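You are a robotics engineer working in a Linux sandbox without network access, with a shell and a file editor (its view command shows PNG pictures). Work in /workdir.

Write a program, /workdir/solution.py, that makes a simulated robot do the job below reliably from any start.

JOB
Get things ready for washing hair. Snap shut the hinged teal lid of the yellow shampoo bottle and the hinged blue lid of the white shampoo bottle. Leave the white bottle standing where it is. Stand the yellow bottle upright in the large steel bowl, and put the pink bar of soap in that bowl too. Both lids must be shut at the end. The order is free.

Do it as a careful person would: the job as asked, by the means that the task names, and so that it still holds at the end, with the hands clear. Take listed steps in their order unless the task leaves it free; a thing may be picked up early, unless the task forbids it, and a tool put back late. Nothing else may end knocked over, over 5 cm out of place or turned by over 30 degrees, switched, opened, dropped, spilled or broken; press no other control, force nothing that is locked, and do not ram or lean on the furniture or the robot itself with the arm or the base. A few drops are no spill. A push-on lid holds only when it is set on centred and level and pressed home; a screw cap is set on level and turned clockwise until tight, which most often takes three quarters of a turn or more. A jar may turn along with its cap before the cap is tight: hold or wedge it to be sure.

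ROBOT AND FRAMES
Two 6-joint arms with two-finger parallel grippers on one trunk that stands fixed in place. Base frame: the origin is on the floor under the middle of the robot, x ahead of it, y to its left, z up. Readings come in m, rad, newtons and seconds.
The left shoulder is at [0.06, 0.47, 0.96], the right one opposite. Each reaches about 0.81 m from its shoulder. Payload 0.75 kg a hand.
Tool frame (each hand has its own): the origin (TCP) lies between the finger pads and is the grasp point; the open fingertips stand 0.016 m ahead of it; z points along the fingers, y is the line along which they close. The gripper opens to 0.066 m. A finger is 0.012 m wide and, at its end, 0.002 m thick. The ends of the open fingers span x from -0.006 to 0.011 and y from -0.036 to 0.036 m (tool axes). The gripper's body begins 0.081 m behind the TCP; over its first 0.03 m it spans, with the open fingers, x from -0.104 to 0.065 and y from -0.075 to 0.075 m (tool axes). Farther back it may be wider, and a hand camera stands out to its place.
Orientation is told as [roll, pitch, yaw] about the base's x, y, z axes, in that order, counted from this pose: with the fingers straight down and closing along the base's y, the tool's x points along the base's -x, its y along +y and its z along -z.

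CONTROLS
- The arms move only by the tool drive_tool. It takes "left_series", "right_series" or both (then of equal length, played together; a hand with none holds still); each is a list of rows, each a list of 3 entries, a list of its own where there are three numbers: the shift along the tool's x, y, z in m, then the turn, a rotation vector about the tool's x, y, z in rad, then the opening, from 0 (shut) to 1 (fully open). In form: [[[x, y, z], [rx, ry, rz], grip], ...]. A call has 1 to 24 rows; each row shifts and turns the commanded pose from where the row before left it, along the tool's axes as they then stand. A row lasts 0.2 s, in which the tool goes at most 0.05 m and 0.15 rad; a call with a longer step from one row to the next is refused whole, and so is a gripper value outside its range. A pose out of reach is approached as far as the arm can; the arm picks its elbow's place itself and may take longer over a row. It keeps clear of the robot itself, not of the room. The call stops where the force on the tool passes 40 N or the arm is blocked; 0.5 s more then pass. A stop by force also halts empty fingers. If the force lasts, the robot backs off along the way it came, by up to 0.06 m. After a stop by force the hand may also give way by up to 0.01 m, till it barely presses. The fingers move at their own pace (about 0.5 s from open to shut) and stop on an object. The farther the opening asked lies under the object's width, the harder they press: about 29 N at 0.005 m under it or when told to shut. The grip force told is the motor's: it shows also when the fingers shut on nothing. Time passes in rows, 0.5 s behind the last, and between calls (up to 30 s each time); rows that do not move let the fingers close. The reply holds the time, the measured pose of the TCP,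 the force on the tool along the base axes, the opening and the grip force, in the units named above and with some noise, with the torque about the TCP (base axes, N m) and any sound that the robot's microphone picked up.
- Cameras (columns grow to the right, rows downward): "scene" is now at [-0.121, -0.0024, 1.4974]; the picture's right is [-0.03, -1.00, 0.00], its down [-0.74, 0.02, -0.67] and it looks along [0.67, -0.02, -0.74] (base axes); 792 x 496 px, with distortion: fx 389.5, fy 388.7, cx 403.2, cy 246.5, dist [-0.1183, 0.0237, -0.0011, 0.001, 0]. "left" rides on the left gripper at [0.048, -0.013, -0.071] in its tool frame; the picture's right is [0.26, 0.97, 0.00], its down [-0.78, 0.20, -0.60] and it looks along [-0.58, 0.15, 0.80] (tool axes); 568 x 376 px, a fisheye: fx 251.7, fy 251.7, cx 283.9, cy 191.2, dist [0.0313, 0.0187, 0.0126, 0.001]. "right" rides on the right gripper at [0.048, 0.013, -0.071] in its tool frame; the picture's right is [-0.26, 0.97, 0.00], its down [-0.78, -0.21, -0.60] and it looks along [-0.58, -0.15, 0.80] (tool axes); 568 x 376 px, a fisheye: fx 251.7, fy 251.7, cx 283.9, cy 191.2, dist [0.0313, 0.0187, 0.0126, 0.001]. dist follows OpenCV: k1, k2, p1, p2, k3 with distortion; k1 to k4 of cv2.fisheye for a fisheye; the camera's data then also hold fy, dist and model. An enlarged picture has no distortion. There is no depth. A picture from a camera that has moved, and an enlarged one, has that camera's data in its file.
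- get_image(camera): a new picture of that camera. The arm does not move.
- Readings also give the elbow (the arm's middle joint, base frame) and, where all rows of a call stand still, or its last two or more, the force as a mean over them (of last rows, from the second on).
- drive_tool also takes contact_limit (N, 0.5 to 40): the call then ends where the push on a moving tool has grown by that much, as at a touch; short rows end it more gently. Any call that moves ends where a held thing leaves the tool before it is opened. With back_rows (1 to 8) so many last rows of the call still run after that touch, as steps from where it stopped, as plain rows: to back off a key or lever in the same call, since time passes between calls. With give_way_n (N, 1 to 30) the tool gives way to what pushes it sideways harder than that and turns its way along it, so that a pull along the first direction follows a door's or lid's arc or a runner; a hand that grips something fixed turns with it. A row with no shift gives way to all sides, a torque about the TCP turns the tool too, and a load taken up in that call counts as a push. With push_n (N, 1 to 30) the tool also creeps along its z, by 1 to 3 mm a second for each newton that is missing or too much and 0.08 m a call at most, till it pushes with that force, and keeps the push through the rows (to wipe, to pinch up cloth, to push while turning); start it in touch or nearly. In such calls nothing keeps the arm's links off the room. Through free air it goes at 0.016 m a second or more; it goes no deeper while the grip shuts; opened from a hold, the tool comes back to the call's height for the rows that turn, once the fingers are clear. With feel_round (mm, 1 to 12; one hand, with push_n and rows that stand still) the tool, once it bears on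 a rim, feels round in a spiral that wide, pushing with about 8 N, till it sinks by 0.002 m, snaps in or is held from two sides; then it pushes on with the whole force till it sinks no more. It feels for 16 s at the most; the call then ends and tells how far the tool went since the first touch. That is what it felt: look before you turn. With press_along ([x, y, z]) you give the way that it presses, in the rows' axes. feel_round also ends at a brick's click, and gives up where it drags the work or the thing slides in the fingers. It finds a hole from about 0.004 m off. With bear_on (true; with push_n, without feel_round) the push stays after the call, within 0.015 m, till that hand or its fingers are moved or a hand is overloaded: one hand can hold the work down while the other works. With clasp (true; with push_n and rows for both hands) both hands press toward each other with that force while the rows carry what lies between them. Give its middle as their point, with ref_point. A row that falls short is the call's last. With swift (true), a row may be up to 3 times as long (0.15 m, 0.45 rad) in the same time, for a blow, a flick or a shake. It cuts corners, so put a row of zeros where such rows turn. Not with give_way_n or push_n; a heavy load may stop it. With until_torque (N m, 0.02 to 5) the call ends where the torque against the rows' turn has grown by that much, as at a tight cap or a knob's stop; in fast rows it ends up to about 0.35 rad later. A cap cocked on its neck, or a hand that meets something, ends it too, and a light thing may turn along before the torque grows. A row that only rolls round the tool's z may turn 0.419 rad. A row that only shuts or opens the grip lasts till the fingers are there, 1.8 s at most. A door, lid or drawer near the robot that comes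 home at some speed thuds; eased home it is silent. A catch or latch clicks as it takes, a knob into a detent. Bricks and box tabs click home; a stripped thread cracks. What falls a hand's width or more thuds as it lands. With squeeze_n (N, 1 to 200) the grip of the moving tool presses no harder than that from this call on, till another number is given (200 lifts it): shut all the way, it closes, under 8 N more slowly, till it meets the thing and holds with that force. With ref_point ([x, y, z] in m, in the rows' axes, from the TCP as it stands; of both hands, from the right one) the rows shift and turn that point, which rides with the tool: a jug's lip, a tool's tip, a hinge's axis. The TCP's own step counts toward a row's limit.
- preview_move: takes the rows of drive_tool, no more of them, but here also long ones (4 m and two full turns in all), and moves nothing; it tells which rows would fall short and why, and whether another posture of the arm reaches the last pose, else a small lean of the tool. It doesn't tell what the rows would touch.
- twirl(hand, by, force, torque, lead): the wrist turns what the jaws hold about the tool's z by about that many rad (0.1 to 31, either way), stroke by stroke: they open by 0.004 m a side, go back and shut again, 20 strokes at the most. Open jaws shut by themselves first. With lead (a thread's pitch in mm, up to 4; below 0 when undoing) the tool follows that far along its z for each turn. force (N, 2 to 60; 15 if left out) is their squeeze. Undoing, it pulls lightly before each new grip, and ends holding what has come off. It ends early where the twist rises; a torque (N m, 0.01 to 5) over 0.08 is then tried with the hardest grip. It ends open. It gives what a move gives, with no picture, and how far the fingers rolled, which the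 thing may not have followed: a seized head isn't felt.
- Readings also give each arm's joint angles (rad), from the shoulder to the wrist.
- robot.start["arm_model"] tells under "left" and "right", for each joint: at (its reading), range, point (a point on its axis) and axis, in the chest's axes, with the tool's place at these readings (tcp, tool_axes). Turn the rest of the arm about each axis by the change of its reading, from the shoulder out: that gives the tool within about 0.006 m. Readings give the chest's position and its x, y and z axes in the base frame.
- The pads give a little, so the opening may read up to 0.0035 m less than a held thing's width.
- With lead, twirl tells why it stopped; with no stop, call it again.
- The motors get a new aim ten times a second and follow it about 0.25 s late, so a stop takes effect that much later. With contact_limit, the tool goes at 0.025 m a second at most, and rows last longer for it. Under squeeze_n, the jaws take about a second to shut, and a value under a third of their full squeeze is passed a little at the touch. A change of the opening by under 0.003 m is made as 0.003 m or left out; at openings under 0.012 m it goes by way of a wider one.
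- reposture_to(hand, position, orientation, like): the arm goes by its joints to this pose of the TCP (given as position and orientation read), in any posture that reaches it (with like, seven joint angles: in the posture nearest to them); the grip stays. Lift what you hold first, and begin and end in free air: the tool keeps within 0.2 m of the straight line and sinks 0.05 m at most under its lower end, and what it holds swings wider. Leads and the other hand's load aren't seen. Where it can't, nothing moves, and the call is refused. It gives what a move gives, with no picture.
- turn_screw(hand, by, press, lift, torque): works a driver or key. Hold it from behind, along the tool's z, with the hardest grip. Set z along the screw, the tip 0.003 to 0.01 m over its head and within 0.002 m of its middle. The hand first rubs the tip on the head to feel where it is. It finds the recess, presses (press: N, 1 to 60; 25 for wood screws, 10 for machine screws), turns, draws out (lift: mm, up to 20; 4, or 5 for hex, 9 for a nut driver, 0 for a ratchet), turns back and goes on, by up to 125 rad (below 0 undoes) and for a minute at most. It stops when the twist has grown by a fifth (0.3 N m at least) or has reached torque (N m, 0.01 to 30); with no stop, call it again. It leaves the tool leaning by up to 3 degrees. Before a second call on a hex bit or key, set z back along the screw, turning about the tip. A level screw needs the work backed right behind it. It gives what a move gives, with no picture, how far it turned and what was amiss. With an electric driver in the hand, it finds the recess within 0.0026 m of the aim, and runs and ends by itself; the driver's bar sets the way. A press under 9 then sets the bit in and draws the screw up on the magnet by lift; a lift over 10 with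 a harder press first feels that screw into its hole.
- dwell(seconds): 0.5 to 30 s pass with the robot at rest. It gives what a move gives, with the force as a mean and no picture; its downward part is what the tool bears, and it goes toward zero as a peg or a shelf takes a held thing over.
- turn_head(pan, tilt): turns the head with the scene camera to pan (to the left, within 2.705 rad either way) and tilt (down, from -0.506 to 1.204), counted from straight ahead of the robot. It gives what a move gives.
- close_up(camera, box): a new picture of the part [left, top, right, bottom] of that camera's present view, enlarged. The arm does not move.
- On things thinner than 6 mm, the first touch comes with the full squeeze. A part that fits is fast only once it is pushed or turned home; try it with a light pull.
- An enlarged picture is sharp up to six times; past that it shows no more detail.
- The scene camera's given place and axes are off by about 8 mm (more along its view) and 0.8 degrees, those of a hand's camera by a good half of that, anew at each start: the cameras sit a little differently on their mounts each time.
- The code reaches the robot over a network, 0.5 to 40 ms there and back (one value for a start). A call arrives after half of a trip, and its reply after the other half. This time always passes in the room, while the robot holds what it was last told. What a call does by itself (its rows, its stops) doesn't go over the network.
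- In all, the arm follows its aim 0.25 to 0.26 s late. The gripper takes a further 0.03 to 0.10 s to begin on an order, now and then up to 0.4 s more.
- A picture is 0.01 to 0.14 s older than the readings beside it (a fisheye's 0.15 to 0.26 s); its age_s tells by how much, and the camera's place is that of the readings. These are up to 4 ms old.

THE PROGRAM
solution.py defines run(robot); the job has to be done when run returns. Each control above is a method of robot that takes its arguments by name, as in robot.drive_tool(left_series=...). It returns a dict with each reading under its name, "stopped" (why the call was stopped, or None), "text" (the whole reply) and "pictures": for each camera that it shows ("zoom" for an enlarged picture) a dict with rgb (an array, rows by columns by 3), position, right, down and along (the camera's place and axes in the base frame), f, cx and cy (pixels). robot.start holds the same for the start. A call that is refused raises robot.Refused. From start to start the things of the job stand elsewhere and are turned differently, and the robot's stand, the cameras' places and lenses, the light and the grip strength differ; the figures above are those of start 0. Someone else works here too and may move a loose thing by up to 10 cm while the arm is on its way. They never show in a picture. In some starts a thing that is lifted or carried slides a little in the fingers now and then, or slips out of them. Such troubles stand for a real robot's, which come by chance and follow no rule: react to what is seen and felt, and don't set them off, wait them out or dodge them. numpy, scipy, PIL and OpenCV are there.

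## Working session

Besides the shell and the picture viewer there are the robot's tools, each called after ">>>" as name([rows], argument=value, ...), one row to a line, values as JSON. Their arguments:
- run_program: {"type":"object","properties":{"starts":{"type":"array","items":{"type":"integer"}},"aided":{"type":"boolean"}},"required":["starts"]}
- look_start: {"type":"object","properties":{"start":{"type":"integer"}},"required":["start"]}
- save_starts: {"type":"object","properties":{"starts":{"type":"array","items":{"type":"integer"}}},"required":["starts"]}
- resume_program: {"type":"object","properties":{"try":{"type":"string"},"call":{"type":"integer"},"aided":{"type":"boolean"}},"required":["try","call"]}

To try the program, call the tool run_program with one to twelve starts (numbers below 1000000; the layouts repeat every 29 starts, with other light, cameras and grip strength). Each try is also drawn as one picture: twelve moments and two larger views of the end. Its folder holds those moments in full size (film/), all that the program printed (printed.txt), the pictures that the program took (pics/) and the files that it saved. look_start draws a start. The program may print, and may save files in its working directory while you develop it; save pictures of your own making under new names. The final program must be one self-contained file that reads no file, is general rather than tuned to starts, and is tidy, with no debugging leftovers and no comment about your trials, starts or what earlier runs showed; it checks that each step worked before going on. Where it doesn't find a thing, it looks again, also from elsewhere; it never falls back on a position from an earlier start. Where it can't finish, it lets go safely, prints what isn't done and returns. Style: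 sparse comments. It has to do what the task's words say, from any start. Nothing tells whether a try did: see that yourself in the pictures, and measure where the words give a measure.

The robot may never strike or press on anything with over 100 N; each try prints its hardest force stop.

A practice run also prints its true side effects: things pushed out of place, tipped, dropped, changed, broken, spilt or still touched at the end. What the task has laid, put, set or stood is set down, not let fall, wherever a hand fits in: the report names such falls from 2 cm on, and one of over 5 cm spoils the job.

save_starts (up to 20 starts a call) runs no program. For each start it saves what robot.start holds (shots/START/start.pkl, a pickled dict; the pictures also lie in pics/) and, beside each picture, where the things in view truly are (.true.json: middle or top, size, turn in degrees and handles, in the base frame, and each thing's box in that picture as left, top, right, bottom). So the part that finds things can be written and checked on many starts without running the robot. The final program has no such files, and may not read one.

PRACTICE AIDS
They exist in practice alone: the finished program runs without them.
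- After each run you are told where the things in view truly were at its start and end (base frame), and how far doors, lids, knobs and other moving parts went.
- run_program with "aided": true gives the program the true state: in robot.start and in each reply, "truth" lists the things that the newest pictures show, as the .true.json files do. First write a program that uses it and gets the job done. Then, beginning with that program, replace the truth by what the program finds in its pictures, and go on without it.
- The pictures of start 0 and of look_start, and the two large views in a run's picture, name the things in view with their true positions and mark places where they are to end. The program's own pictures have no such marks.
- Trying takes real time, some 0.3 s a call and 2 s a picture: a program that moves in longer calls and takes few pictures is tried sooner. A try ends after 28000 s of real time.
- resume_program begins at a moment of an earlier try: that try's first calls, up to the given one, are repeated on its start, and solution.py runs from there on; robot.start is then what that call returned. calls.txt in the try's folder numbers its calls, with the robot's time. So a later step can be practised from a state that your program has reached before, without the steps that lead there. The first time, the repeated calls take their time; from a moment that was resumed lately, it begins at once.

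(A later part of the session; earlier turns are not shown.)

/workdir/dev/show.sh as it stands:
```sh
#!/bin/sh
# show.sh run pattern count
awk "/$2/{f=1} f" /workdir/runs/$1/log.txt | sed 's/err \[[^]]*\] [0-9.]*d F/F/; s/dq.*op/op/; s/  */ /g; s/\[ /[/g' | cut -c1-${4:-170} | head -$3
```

>>> run_program(starts=[203,167,270,275,280,282,287,289,285], aided=true)

```text
start 203: the program ran to its end; ended at 173 s after 133 calls; force stops 0; side effects: none; picture: runs/053_start203/film.png
truly, at the start (base frame, m): shampoo bottle flip lid middle [0.552, -0.24, 1.066], turned to 100.0 degrees (shut 0.0, open 150.0); junior shampoo bottle flip lid middle [0.493, 0.345, 1.064], turned to 110.0 degrees (shut 0.0, open 150.0); junior shampoo bottle middle [0.516, 0.323, 0.947], turned 46.0 degrees; steel mixing bowl middle [0.521, -0.005, 0.912], turned 83.0 degrees; bar of soap middle [0.481, 0.228, 0.865], turned -165.0 degrees; shampoo bottle middle [0.58, -0.24, 0.947], turned 90.0 degrees
truly, at the end (base frame, m): shampoo bottle flip lid middle [0.58, -0.24, 1.05], turned to -0.0 degrees (shut 0.0, open 150.0); junior shampoo bottle flip lid middle [0.506, -0.022, 1.054], turned to -0.0 degrees (shut 0.0, open 150.0); junior shampoo bottle middle [0.506, -0.022, 0.951], turned -46.0 degrees; steel mixing bowl middle [0.521, -0.005, 0.912], turned 83.0 degrees; bar of soap middle [0.544, 0.011, 0.869], turned 127.0 degrees
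truly, parts that move: shampoo bottle flip lid turns from 0 (shut) to 150 (open) degrees: 100 at the start, -0 to 100 on the way, -0 at the end; junior shampoo bottle flip lid turns from 0 (shut) to 150 (open) degrees: 110 at the start, -0 to 110 on the way, -0 at the end; right table drawer slides from 0 (shut) to 320 (open) mm: 0 at the start, 0 to 0 on the way, 0 at the end; left bulb wall of the blue bottle slides from 0 (shut) to 4 (open) mm: -0 at the start, -0 to -0 on the way, -0 at the end; right bulb wall of the blue bottle slides from 0 (shut) to 4 (open) mm: -0 at the start, -0 to -0 on the way, -0 at the end; left table drawer slides from 0 (shut) to 320 (open) mm: 0 at the start, 0 to 0 on the way, 0 at the end; left bulb wall of the serum bottle slides from 0 (shut) to 4 (open) mm: -0 at the start, -0 to -0 on the way, -0 at the end
Done.

start 167: the program ran to its end; ended at 198 s after 148 calls; force stops 0; side effects: none; picture: runs/053_start167/film.png
truly, at the start (base frame, m): shampoo bottle flip lid middle [0.602, -0.34, 1.066], turned to 100.0 degrees (shut 0.0, open 150.0); junior shampoo bottle flip lid middle [0.546, 0.238, 1.064], turned to 110.0 degrees (shut 0.0, open 150.0); junior shampoo bottle middle [0.568, 0.26, 0.947], turned 135.0 degrees; steel mixing bowl middle [0.561, -0.099, 0.912], turned -14.0 degrees; bar of soap middle [0.49, 0.145, 0.865], turned -112.0 degrees; shampoo bottle middle [0.63, -0.34, 0.947], turned 90.0 degrees
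truly, at the end (base frame, m): shampoo bottle flip lid middle [0.63, -0.34, 1.05], turned to -0.0 degrees (shut 0.0, open 150.0); junior shampoo bottle flip lid middle [0.548, -0.08, 1.054], turned to -0.0 degrees (shut 0.0, open 150.0); junior shampoo bottle middle [0.548, -0.08, 0.951], turned 34.0 degrees; steel mixing bowl middle [0.562, -0.098, 0.912], turned -14.0 degrees; bar of soap middle [0.584, -0.119, 0.869], turned -131.0 degrees
truly, parts that move: shampoo bottle flip lid turns from 0 (shut) to 150 (open) degrees: 100 at the start, -0 to 100 on the way, -0 at the end; junior shampoo bottle flip lid turns from 0 (shut) to 150 (open) degrees: 110 at the start, -0 to 110 on the way, -0 at the end; right table drawer slides from 0 (shut) to 320 (open) mm: 0 at the start, 0 to 0 on the way, 0 at the end; right bulb wall of the blue bottle slides from 0 (shut) to 4 (open) mm: -0 at the start, -0 to -0 on the way, -0 at the end; left bulb wall of the blue bottle slides from 0 (shut) to 4 (open) mm: -0 at the start, -0 to -0 on the way, -0 at the end; left table drawer slides from 0 (shut) to 320 (open) mm: 0 at the start, 0 to 0 on the way, 0 at the end; left bulb wall of the serum bottle slides from 0 (shut) to 4 (open) mm: -0 at the start, -0 to -0 on the way, -0 at the end; right bulb wall of the serum bottle slides from 0 (shut) to 4 (open) mm: -0 at the start, -0 to -0 on the way, -0 at the end
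Done.

start 270: the program ran to its end; ended at 165 s after 132 calls; force stops 0; side effects: none; picture: runs/053_start270/film.png
truly, at the start (base frame, m): shampoo bottle flip lid middle [0.552, -0.24, 1.066], turned to 100.0 degrees (shut 0.0, open 150.0); junior shampoo bottle flip lid middle [0.604, 0.301, 1.064], turned to 110.0 degrees (shut 0.0, open 150.0); junior shampoo bottle middle [0.629, 0.32, 0.947], turned 127.0 degrees; steel mixing bowl middle [0.522, -0.029, 0.912], turned 95.0 degrees; bar of soap middle [0.478, 0.181, 0.865], turned -175.0 degrees; shampoo bottle middle [0.58, -0.24, 0.947], turned 90.0 degrees
truly, at the end (base frame, m): shampoo bottle flip lid middle [0.58, -0.24, 1.05], turned to -0.0 degrees (shut 0.0, open 150.0); junior shampoo bottle flip lid middle [0.552, -0.008, 1.054], turned to -0.0 degrees (shut 0.0, open 150.0); junior shampoo bottle middle [0.552, -0.008, 0.951], turned 128.0 degrees; steel mixing bowl middle [0.524, -0.031, 0.912], turned 95.0 degrees; bar of soap middle [0.521, -0.051, 0.869], turned 141.0 degrees
truly, parts that move: shampoo bottle flip lid turns from 0 (shut) to 150 (open) degrees: 100 at the start, -0 to 100 on the way, -0 at the end; junior shampoo bottle flip lid turns from 0 (shut) to 150 (open) degrees: 110 at the start, -0 to 110 on the way, -0 at the end; right table drawer slides from 0 (shut) to 320 (open) mm: 0 at the start, 0 to 0 on the way, 0 at the end; left bulb wall of the blue bottle slides from 0 (shut) to 4 (open) mm: -0 at the start, -0 to -0 on the way, -0 at the end; right bulb wall of the blue bottle slides from 0 (shut) to 4 (open) mm: -0 at the start, -0 to -0 on the way, -0 at the end; left table drawer slides from 0 (shut) to 320 (open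) mm: 0 at the start, 0 to 0 on the way, 0 at the end; left bulb wall of the serum bottle slides from 0 (shut) to 4 (open) mm: -0 at the start, -0 to -0 on the way, -0 at the end
Done.

start 275: the program ran to its end; ended at 219 s after 162 calls; force stops 0; side effects: none; picture: runs/053_start275/film.png
truly, at the start (base frame, m): shampoo bottle flip lid middle [0.502, -0.24, 1.066], turned to 100.0 degrees (shut 0.0, open 150.0); junior shampoo bottle flip lid middle [0.535, 0.398, 1.064], turned to 110.0 degrees (shut 0.0, open 150.0); junior shampoo bottle middle [0.557, 0.375, 0.947], turned 44.0 degrees; steel mixing bowl middle [0.52, 0.0, 0.912], turned -90.0 degrees; bar of soap middle [0.531, 0.23, 0.865], turned -166.0 degrees; shampoo bottle middle [0.53, -0.24, 0.947], turned 90.0 degrees
truly, at the end (base frame, m): shampoo bottle flip lid middle [0.53, -0.24, 1.05], turned to -0.0 degrees (shut 0.0, open 150.0); junior shampoo bottle flip lid middle [0.502, -0.017, 1.054], turned to -0.0 degrees (shut 0.0, open 150.0); junior shampoo bottle middle [0.503, -0.017, 0.951], turned -50.0 degrees; steel mixing bowl middle [0.521, -0.001, 0.912], turned -90.0 degrees; bar of soap middle [0.546, 0.011, 0.869], turned 119.0 degrees
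truly, parts that move: shampoo bottle flip lid turns from 0 (shut) to 150 (open) degrees: 100 at the start, -0 to 100 on the way, -0 at the end; junior shampoo bottle flip lid turns from 0 (shut) to 150 (open) degrees: 110 at the start, 0 to 110 on the way, -0 at the end; right table drawer slides from 0 (shut) to 320 (open) mm: 0 at the start, 0 to 0 on the way, 0 at the end; left bulb wall of the blue bottle slides from 0 (shut) to 4 (open) mm: -0 at the start, -0 to -0 on the way, -0 at the end; left table drawer slides from 0 (shut) to 320 (open) mm: 0 at the start, 0 to 0 on the way, 0 at the end; left bulb wall of the serum bottle slides from 0 (shut) to 4 (open) mm: -0 at the start, -0 to -0 on the way, -0 at the end; right bulb wall of the serum bottle slides from 0 (shut) to 4 (open) mm: -0 at the start, -0 to -0 on the way, -0 at the end; right bulb wall of the blue bottle slides from 0 (shut) to 4 (open) mm: -0 at the start, -0 to -0 on the way, -0 at the end
Trouble: the left hand does not see the soap
Trouble: the left arm did not get there: stopped in row 8 (left hand): the held thing left the tool; the commanded pose is now the measured one
Done.

start 280: the program ran to its end; ended at 184 s after 145 calls; force stops 0; side effects: none; picture: runs/053_start280/film.png
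truly, at the start (base frame, m): shampoo bottle flip lid middle [0.552, -0.19, 1.066], turned to 100.0 degrees (shut 0.0, open 150.0); junior shampoo bottle flip lid middle [0.501, 0.271, 1.064], turned to 110.0 degrees (shut 0.0, open 150.0); junior shampoo bottle middle [0.529, 0.285, 0.947], turned 116.0 degrees; steel mixing bowl middle [0.536, 0.058, 0.912], turned -177.0 degrees; bar of soap middle [0.433, 0.309, 0.865], turned 114.0 degrees
truly, at the end (base frame, m): shampoo bottle flip lid middle [0.58, -0.19, 1.05], turned to -0.0 degrees (shut 0.0, open 150.0); junior shampoo bottle flip lid middle [0.543, 0.064, 1.054], turned to -0.0 degrees (shut 0.0, open 150.0); junior shampoo bottle middle [0.543, 0.064, 0.951], turned 174.0 degrees; steel mixing bowl middle [0.535, 0.056, 0.912], turned -177.0 degrees; bar of soap middle [0.523, 0.016, 0.875], turned 164.0 degrees
truly, parts that move: shampoo bottle flip lid turns from 0 (shut) to 150 (open) degrees: 100 at the start, -0 to 100 on the way, -0 at the end; junior shampoo bottle flip lid turns from 0 (shut) to 150 (open) degrees: 110 at the start, -0 to 110 on the way, -0 at the end; right table drawer slides from 0 (shut) to 320 (open) mm: 0 at the start, 0 to 0 on the way, 0 at the end; right bulb wall of the blue bottle slides from 0 (shut) to 4 (open) mm: -0 at the start, -0 to -0 on the way, -0 at the end; left bulb wall of the blue bottle slides from 0 (shut) to 4 (open) mm: -0 at the start, -0 to -0 on the way, -0 at the end; left table drawer slides from 0 (shut) to 320 (open) mm: 0 at the start, 0 to 0 on the way, 0 at the end
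Done.

start 282: the program ran to its end; ended at 209 s after 159 calls; force stops 0; side effects: none; picture: runs/053_start282/film.png
truly, at the start (base frame, m): shampoo bottle flip lid middle [0.552, -0.29, 1.066], turned to 100.0 degrees (shut 0.0, open 150.0); junior shampoo bottle flip lid middle [0.601, 0.249, 1.064], turned to 110.0 degrees (shut 0.0, open 150.0); junior shampoo bottle middle [0.613, 0.22, 0.947], turned 23.0 degrees; steel mixing bowl middle [0.57, -0.05, 0.912], turned -90.0 degrees; bar of soap middle [0.449, 0.125, 0.865], turned 3.0 degrees; shampoo bottle middle [0.58, -0.29, 0.947], turned 90.0 degrees
truly, at the end (base frame, m): shampoo bottle flip lid middle [0.58, -0.29, 1.05], turned to -0.0 degrees (shut 0.0, open 150.0); junior shampoo bottle flip lid middle [0.558, -0.029, 1.054], turned to -0.0 degrees (shut 0.0, open 150.0); junior shampoo bottle middle [0.557, -0.029, 0.951], turned 54.0 degrees; steel mixing bowl middle [0.571, -0.05, 0.912], turned -90.0 degrees; bar of soap middle [0.595, -0.065, 0.869], turned -122.0 degrees
truly, parts that move: shampoo bottle flip lid turns from 0 (shut) to 150 (open) degrees: 100 at the start, -0 to 100 on the way, -0 at the end; junior shampoo bottle flip lid turns from 0 (shut) to 150 (open) degrees: 110 at the start, -0 to 110 on the way, -0 at the end; right table drawer slides from 0 (shut) to 320 (open) mm: 0 at the start, 0 to 0 on the way, 0 at the end; left bulb wall of the blue bottle slides from 0 (shut) to 4 (open) mm: -0 at the start, -0 to -0 on the way, -0 at the end; right bulb wall of the blue bottle slides from 0 (shut) to 4 (open) mm: -0 at the start, -0 to -0 on the way, -0 at the end; left table drawer slides from 0 (shut) to 320 (open) mm: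 0 at the start, 0 to 0 on the way, 0 at the end; left bulb wall of the serum bottle slides from 0 (shut) to 4 (open) mm: -0 at the start, -0 to -0 on the way, -0 at the end
Trouble: the soap is not where it was
Done.

start 287: the program ran to its end; ended at 175 s after 127 calls; force stops 0; side effects: none; picture: runs/053_start287/film.png
truly, at the start (base frame, m): shampoo bottle flip lid middle [0.502, -0.24, 1.066], turned to 100.0 degrees (shut 0.0, open 150.0); junior shampoo bottle flip lid middle [0.462, 0.314, 1.064], turned to 110.0 degrees (shut 0.0, open 150.0); junior shampoo bottle middle [0.489, 0.331, 0.947], turned 122.0 degrees; steel mixing bowl middle [0.476, 0.009, 0.912], turned -179.0 degrees; bar of soap middle [0.466, 0.228, 0.865], turned 155.0 degrees; shampoo bottle middle [0.53, -0.24, 0.947], turned 90.0 degrees
truly, at the end (base frame, m): shampoo bottle flip lid middle [0.53, -0.24, 1.05], turned to -0.0 degrees (shut 0.0, open 150.0); junior shampoo bottle flip lid middle [0.461, -0.009, 1.054], turned to -0.0 degrees (shut 0.0, open 150.0); junior shampoo bottle middle [0.461, -0.009, 0.951], turned 131.0 degrees; steel mixing bowl middle [0.478, 0.007, 0.912], turned -179.0 degrees; bar of soap middle [0.504, 0.021, 0.869], turned 119.0 degrees
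truly, parts that move: shampoo bottle flip lid turns from 0 (shut) to 150 (open) degrees: 100 at the start, -0 to 100 on the way, -0 at the end; junior shampoo bottle flip lid turns from 0 (shut) to 150 (open) degrees: 110 at the start, -0 to 110 on the way, -0 at the end; right table drawer slides from 0 (shut) to 320 (open) mm: 0 at the start, 0 to 0 on the way, 0 at the end; left bulb wall of the blue bottle slides from 0 (shut) to 4 (open) mm: -0 at the start, -0 to -0 on the way, -0 at the end; left table drawer slides from 0 (shut) to 320 (open) mm: 0 at the start, 0 to 0 on the way, 0 at the end; left bulb wall of the serum bottle slides from 0 (shut) to 4 (open) mm: -0 at the start, -0 to -0 on the way, -0 at the end; right bulb wall of the blue bottle slides from 0 (shut) to 4 (open) mm: -0 at the start, -0 to -0 on the way, -0 at the end
Done.

start 289: the program ran to its end; ended at 188 s after 142 calls; force stops 0; side effects: none; picture: runs/053_start289/film.png
truly, at the start (base frame, m): shampoo bottle flip lid middle [0.552, -0.29, 1.066], turned to 100.0 degrees (shut 0.0, open 150.0); junior shampoo bottle flip lid middle [0.581, 0.299, 1.064], turned to 110.0 degrees (shut 0.0, open 150.0); junior shampoo bottle middle [0.611, 0.288, 0.947], turned 70.0 degrees; steel mixing bowl middle [0.555, -0.069, 0.912], turned 177.0 degrees; bar of soap middle [0.565, 0.174, 0.865], turned -141.0 degrees; shampoo bottle middle [0.58, -0.29, 0.947], turned 90.0 degrees
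truly, at the end (base frame, m): shampoo bottle flip lid middle [0.58, -0.29, 1.05], turned to -0.0 degrees (shut 0.0, open 150.0); junior shampoo bottle flip lid middle [0.545, -0.047, 1.054], turned to -0.0 degrees (shut 0.0, open 150.0); junior shampoo bottle middle [0.545, -0.047, 0.951], turned 26.0 degrees; steel mixing bowl middle [0.555, -0.069, 0.912], turned 177.0 degrees; bar of soap middle [0.573, -0.091, 0.869], turned 39.0 degrees
truly, parts that move: shampoo bottle flip lid turns from 0 (shut) to 150 (open) degrees: 100 at the start, -0 to 100 on the way, -0 at the end; junior shampoo bottle flip lid turns from 0 (shut) to 150 (open) degrees: 110 at the start, -0 to 110 on the way, -0 at the end; right table drawer slides from 0 (shut) to 320 (open) mm: 0 at the start, 0 to 0 on the way, 0 at the end; left bulb wall of the blue bottle slides from 0 (shut) to 4 (open) mm: -0 at the start, -0 to -0 on the way, -0 at the end; right bulb wall of the blue bottle slides from 0 (shut) to 4 (open) mm: -0 at the start, -0 to -0 on the way, -0 at the end; left table drawer slides from 0 (shut) to 320 (open) mm: 0 at the start, 0 to 0 on the way, 0 at the end; left bulb wall of the serum bottle slides from 0 (shut) to 4 (open) mm: -0 at the start, -0 to -0 on the way, -0 at the end; right bulb wall of the serum bottle slides from 0 (shut) to 4 (open) mm: -0 at the start, -0 to -0 on the way, -0 at the end
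Done.

start 285: the program ran to its end; ended at 204 s after 140 calls; force stops 0; side effects: none; picture: runs/053_start285/film.png
truly, at the start (base frame, m): shampoo bottle flip lid middle [0.502, -0.24, 1.066], turned to 100.0 degrees (shut 0.0, open 150.0); junior shampoo bottle flip lid middle [0.425, 0.347, 1.064], turned to 110.0 degrees (shut 0.0, open 150.0); junior shampoo bottle middle [0.422, 0.316, 0.947], turned -6.0 degrees; steel mixing bowl middle [0.504, -0.022, 0.912], turned 87.0 degrees; bar of soap middle [0.447, 0.203, 0.865], turned -84.0 degrees; shampoo bottle middle [0.53, -0.24, 0.947], turned 90.0 degrees
truly, at the end (base frame, m): shampoo bottle flip lid middle [0.53, -0.24, 1.05], turned to -0.0 degrees (shut 0.0, open 150.0); junior shampoo bottle flip lid middle [0.52, -0.009, 1.054], turned to -0.0 degrees (shut 0.0, open 150.0); junior shampoo bottle middle [0.52, -0.009, 0.951], turned -43.0 degrees; steel mixing bowl middle [0.504, -0.022, 0.912], turned 87.0 degrees; bar of soap middle [0.483, -0.043, 0.869], turned 135.0 degrees
truly, parts that move: shampoo bottle flip lid turns from 0 (shut) to 150 (open) degrees: 100 at the start, -0 to 100 on the way, -0 at the end; junior shampoo bottle flip lid turns from 0 (shut) to 150 (open) degrees: 110 at the start, -0 to 110 on the way, -0 at the end; right table drawer slides from 0 (shut) to 320 (open) mm: 0 at the start, 0 to 0 on the way, 0 at the end; right bulb wall of the blue bottle slides from 0 (shut) to 4 (open) mm: -0 at the start, -0 to -0 on the way, -0 at the end; left bulb wall of the blue bottle slides from 0 (shut) to 4 (open) mm: -0 at the start, -0 to -0 on the way, -0 at the end; left table drawer slides from 0 (shut) to 320 (open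) mm: 0 at the start, 0 to 0 on the way, 0 at the end
Trouble: the left arm has no clear way
Trouble: the left arm has no clear way
Trouble: the left arm has no clear way
Done.
```

```bash
cd /workdir; dev/show.sh 053_start285 "> take_soap" 70 200; ls runs | tail -15
```

```text
> take_soap
> move_bottle_from bowl 0.1
> plan_soap
< plan_soap 9.9s (Pose(p=([-0.003, 0. , 0.006]), R=([[0.991, -0. , -0.131], [-0. , -1. , 0. ], [-0.131, 0. , -0.991]]), lid=0.0), (0.0), 0)
< take_soap TROUBLE the left arm has no clear way
> take_stock
 fit23 white bottle q=1.00 p [0.532 -0.235 1.045] yaw -2 up [0.7 -0.4] lid 3 moved [-0. -0. -0.9] | err [2.1 5.2 0.1] -2.0d lid -0.0 0.1s
 fit24 yellow bottle q=0.99 p [0.419 0.317 1.051] yaw -94 up [-0.2 -0.8] lid 3 moved [-0. -0. 4.7] | err [-3.1 1.6 5.7] 1.7d lid -0.0 0.1s
 fit25 soap q=1.00 p [0.449 0.208 0.868] yaw 105 up [4.5 -6.8] lid 0 moved [-0.3 -0.1 0.7] | err [2.1 4.5 2.7] 8.5d lid 0 0.0s
 survey: missing [] score 0.65 shift [0.014 -0.017 -0.001] bowl err [3. 4.] 
> take_soap
> move_bottle_from bowl 0.1
> plan_soap
< plan_soap 8.8s (Pose(p=([-0.003, 0. , 0.006]), R=([[0.991, -0. , -0.131], [-0. , -1. , 0. ], [-0.131, 0. , -0.991]]), lid=0.0), (0.0), 0)
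< take_soap TROUBLE the left arm has no clear way
> take_stock
 fit26 white bottle q=1.00 p [0.532 -0.235 1.045] yaw -2 up [0.6 -0.5] lid 3 moved [-0.2 0.1 -1.1] | err [1.9 5.3 -0.1] -2.2d lid -0.0 0.1s
 fit27 yellow bottle q=0.99 p [0.419 0.317 1.051] yaw -94 up [-0.2 -0.8] lid 3 moved [-0.2 -0.1 4.5] | err [-3.3 1.5 5.5] 1.8d lid -0.0 0.1s
 fit28 soap q=0.99 p [0.449 0.207 0.868] yaw 104 up [4.5 -6.5] lid 0 moved [-0.3 -0.1 0.6] | err [1.8 4.4 2.6] 8.1d lid 0 0.0s
 survey: missing [] score 0.64 shift [0.014 -0.017 -0.001] bowl err [3. 4.] 
> take_soap
> move_bottle_from bowl 0.1
> plan_soap
< plan_soap 5.8s (Pose(p=([-0.003, 0. , 0.006]), R=([[0.991, -0. , -0.131], [-0. , -1. , 0. ], [-0.131, 0. , -0.991]]), lid=0.0), (0.0), 0)
< take_soap TROUBLE the left arm has no clear way
> take_stock
 fit29 white bottle q=1.00 p [0.532 -0.235 1.045] yaw -2 up [0.6 -0.5] lid 3 moved [0.1 -0. -0.9] | err [2. 5.3 0.1] -1.9d lid -0.0 0.2s
 fit30 yellow bottle q=0.99 p [0.419 0.317 1.051] yaw -94 up [-0.2 -0.8] lid 3 moved [0.2 0.1 4.8] | err [-3.1 1.6 5.8] 1.8d lid -0.0 0.1s
 fit31 soap q=0.99 p [0.45 0.208 0.867] yaw 104 up [4.3 -6.4] lid 0 moved [0.8 0.2 0. ] | err [2.6 4.7 2. ] 8.0d lid 0 0.0s
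 survey: missing [] score 0.64 shift [0.014 -0.017 -0.001] bowl err [3. 4.] 
> take_soap
> move_bottle_from bowl 0.1
> plan_soap
< plan_soap 6.2s (Pose(p=([0.003, 0. , 0.007]), R=([[-0.924, 0. , 0.383], [0. , 1. , 0. ], [-0.383, 0. , -0.924]]), lid=0.0), (0.0), 1)
 #81 l t=119.9 to [0.449 0.211 0.949] F [3. -3. 6.] q [1.05 -0.23 1.78 2.49] op 0.0658 
 fit32 soap q=0.96 p [0.445 0.207 0.871] yaw 95 up [4.8 1.7] lid 0 moved [-5. -0.4 4.2] | err [-2.4 4.2 6.2] -0.7d lid 0 0.0s
 fit33 soap q=0.99 p [0.445 0.207 0.872] yaw 96 up [6.7 3.3] lid 0 moved [0.1 0.2 0.8] | err [-2.3 4.4 7. ] -0.5d lid 0 0.0s
 #84 l t=121.6 to [0.444 0.21 0.909] F [16. -14. -1.] q [1.18 -0.27 1.62 2.4 ] op 0.0658 
 fit34 soap q=1.00 p [0.446 0.208 0.87 ] yaw 95 up [7.5 2.4] lid 0 moved [1.5 0.6 -2.1] | err [-0.8 5. 4.9] -0.6d lid 0 0.0s
 #86 l t=123.1 to [0.446 0.211 0.877] F [5. -3. 5.] q [1.24 -0.26 1.52 2.42] op 0.0658 
 #87 l t=124.3 to [0.446 0.211 0.877] F [-14. 13. -1.] q [1.22 -0.28 1.53 2.42] op 0.0658 
> grasp soap
 #88 grip 0.0 0.054 30.3 s[0.446, 0.203, 0.865] y-84 t0
 #89 l t=127.5 to [0.446 0.211 0.952] F [-2. 1. -10.] q [1.1 -0.26 1.73 2.37] op 0.054 s[0.443, 0.203, 0.938] y-83 t1
 fit35 soap q=0.95 p [0.445 0.209 0.94 ] yaw 94 up [10.8 0.8] lid 0 moved [1.7 1.6 -2.2] | err [1.6 6.1 2.2] -2.8d lid 0 0.0s
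 #91 l t=129.7 to [0.444 0.21 1.023] F [-20. 17. -10.] q [0.85 -0.29 1.97 2.29] op 0.054 s[0.444, 0.204, 1.012] y-83 t0
> deliver_soap
> lay_soap
 #93 l t=139.6 to [0.474 0.018 1.034] F [-3. 5. 1.] q [0.71 0. 1.32 -0. ] op 0.0534 s[0.468, 0.009, 1.026] y134 t6
 fit36 soap q=0.97 p [0.473 0.017 1.024] yaw -48 up [-5.9 -0.3] lid 0 moved [-0.4 0.3 -1.7] | err [4.9 7.9 -1.7] -2.4d lid 0 0.0s
 survey: missing [] score 0.60 shift [0.014 -0.017 -0.001] bowl err [3. 4.] s[0.468, 0.009, 1.025] y134 t6
 #97 l t=142.5 to [0.504 -0.015 0.905] F [5. -5. 6.] q [0.71 -0.01 1.09 0. ] op 0.0529 s[0.5, -0.021, 0.89] y134 t7
 #98 l t=144.0 to [0.507 -0.018 0.88 ] F [-18. 20. 5.] q [0.71 0. 1.06 -0. ] op 0.0529 s[0.5, -0.025, 0.869] y134 t5
> release
 #99 grip 1.0 0.066 0.1 s[0.499, -0.026, 0.869] y134 t0
 #100 l t=146.6 to [0.504 -0.015 0.905] F [-3. 4. -7.] q [0.68 0. 1.11 -0. ] op 0.066 
 fit37 soap q=0.65 p [0.483 -0. 0.879] yaw -35 up [-7.6 5.8] lid 0 moved [-21.2 15.1 15.8] | err [-15.7 25.6 10.1] 10.5d lid 0 0.0s
 #102 l t=149.2 to [0.474 0.018 1.034] F [1. -0. -7.] q [0.7 -0.01 1.33 -0. ] op 0.066 
> take_stock
 #103 l t=154.1 to [0.25 0.52 1.2 ] F [9. 2. 8.] q [1.52 0.01 2.06 -0.27] op 0.066 
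 fit38 white bottle q=1.00 p [0.532 -0.235 1.045] yaw -2 up [0.5 -0.5] lid 3 moved [0.2 -0. -0.9] | err [2.2 5.3 0.1] -1.7d lid -0.0 0.1s
 fit39 yellow bottle q=0.99 p [0.419 0.317 1.051] yaw -94 up [-0.2 -0.8] lid 3 moved [0.1 0.1 4.8] | err [-2.9 1.7 5.8] 1.7d lid -0.0 0.1s
 fit40 soap q=1.00 p [0.506 -0.02 0.868] yaw -49 up [-2.7 3.5] lid 0 moved [22.1 -18.9 1. ] | err [7.2 6.5 -1. ] -2.7d lid 0 0.0s
 survey: missing [] score 0.65 shift [0.014 -0.017 -0. ] bowl err [4. 4.] 
> take_bottle
> lift_bottle
> plan_bottle
< plan_bottle 9.8s ((-0.1417753576066555), (1.0995574287564276))
 #110 l t=171.8 to [0.354 0.326 1.082] F [8. -6. 4.] q [2.41 -1.09 0.65 1.32] op 0.066 
 fit41 yellow bottle q=0.88 p [0.429 0.33 1.037] yaw -90 up [0.5 -3. ] lid 3 moved [9.7 13.6 -14. ] | err [6.8 15.3 -8.2] 5.9d lid -0.0 0.1s
050_start258
051_start240
051_start251
051_start257
052_start254
052_start257
053_start167
053_start203
053_start270
053_start275
053_start280
053_start282
053_start285
053_start287
053_start289
```

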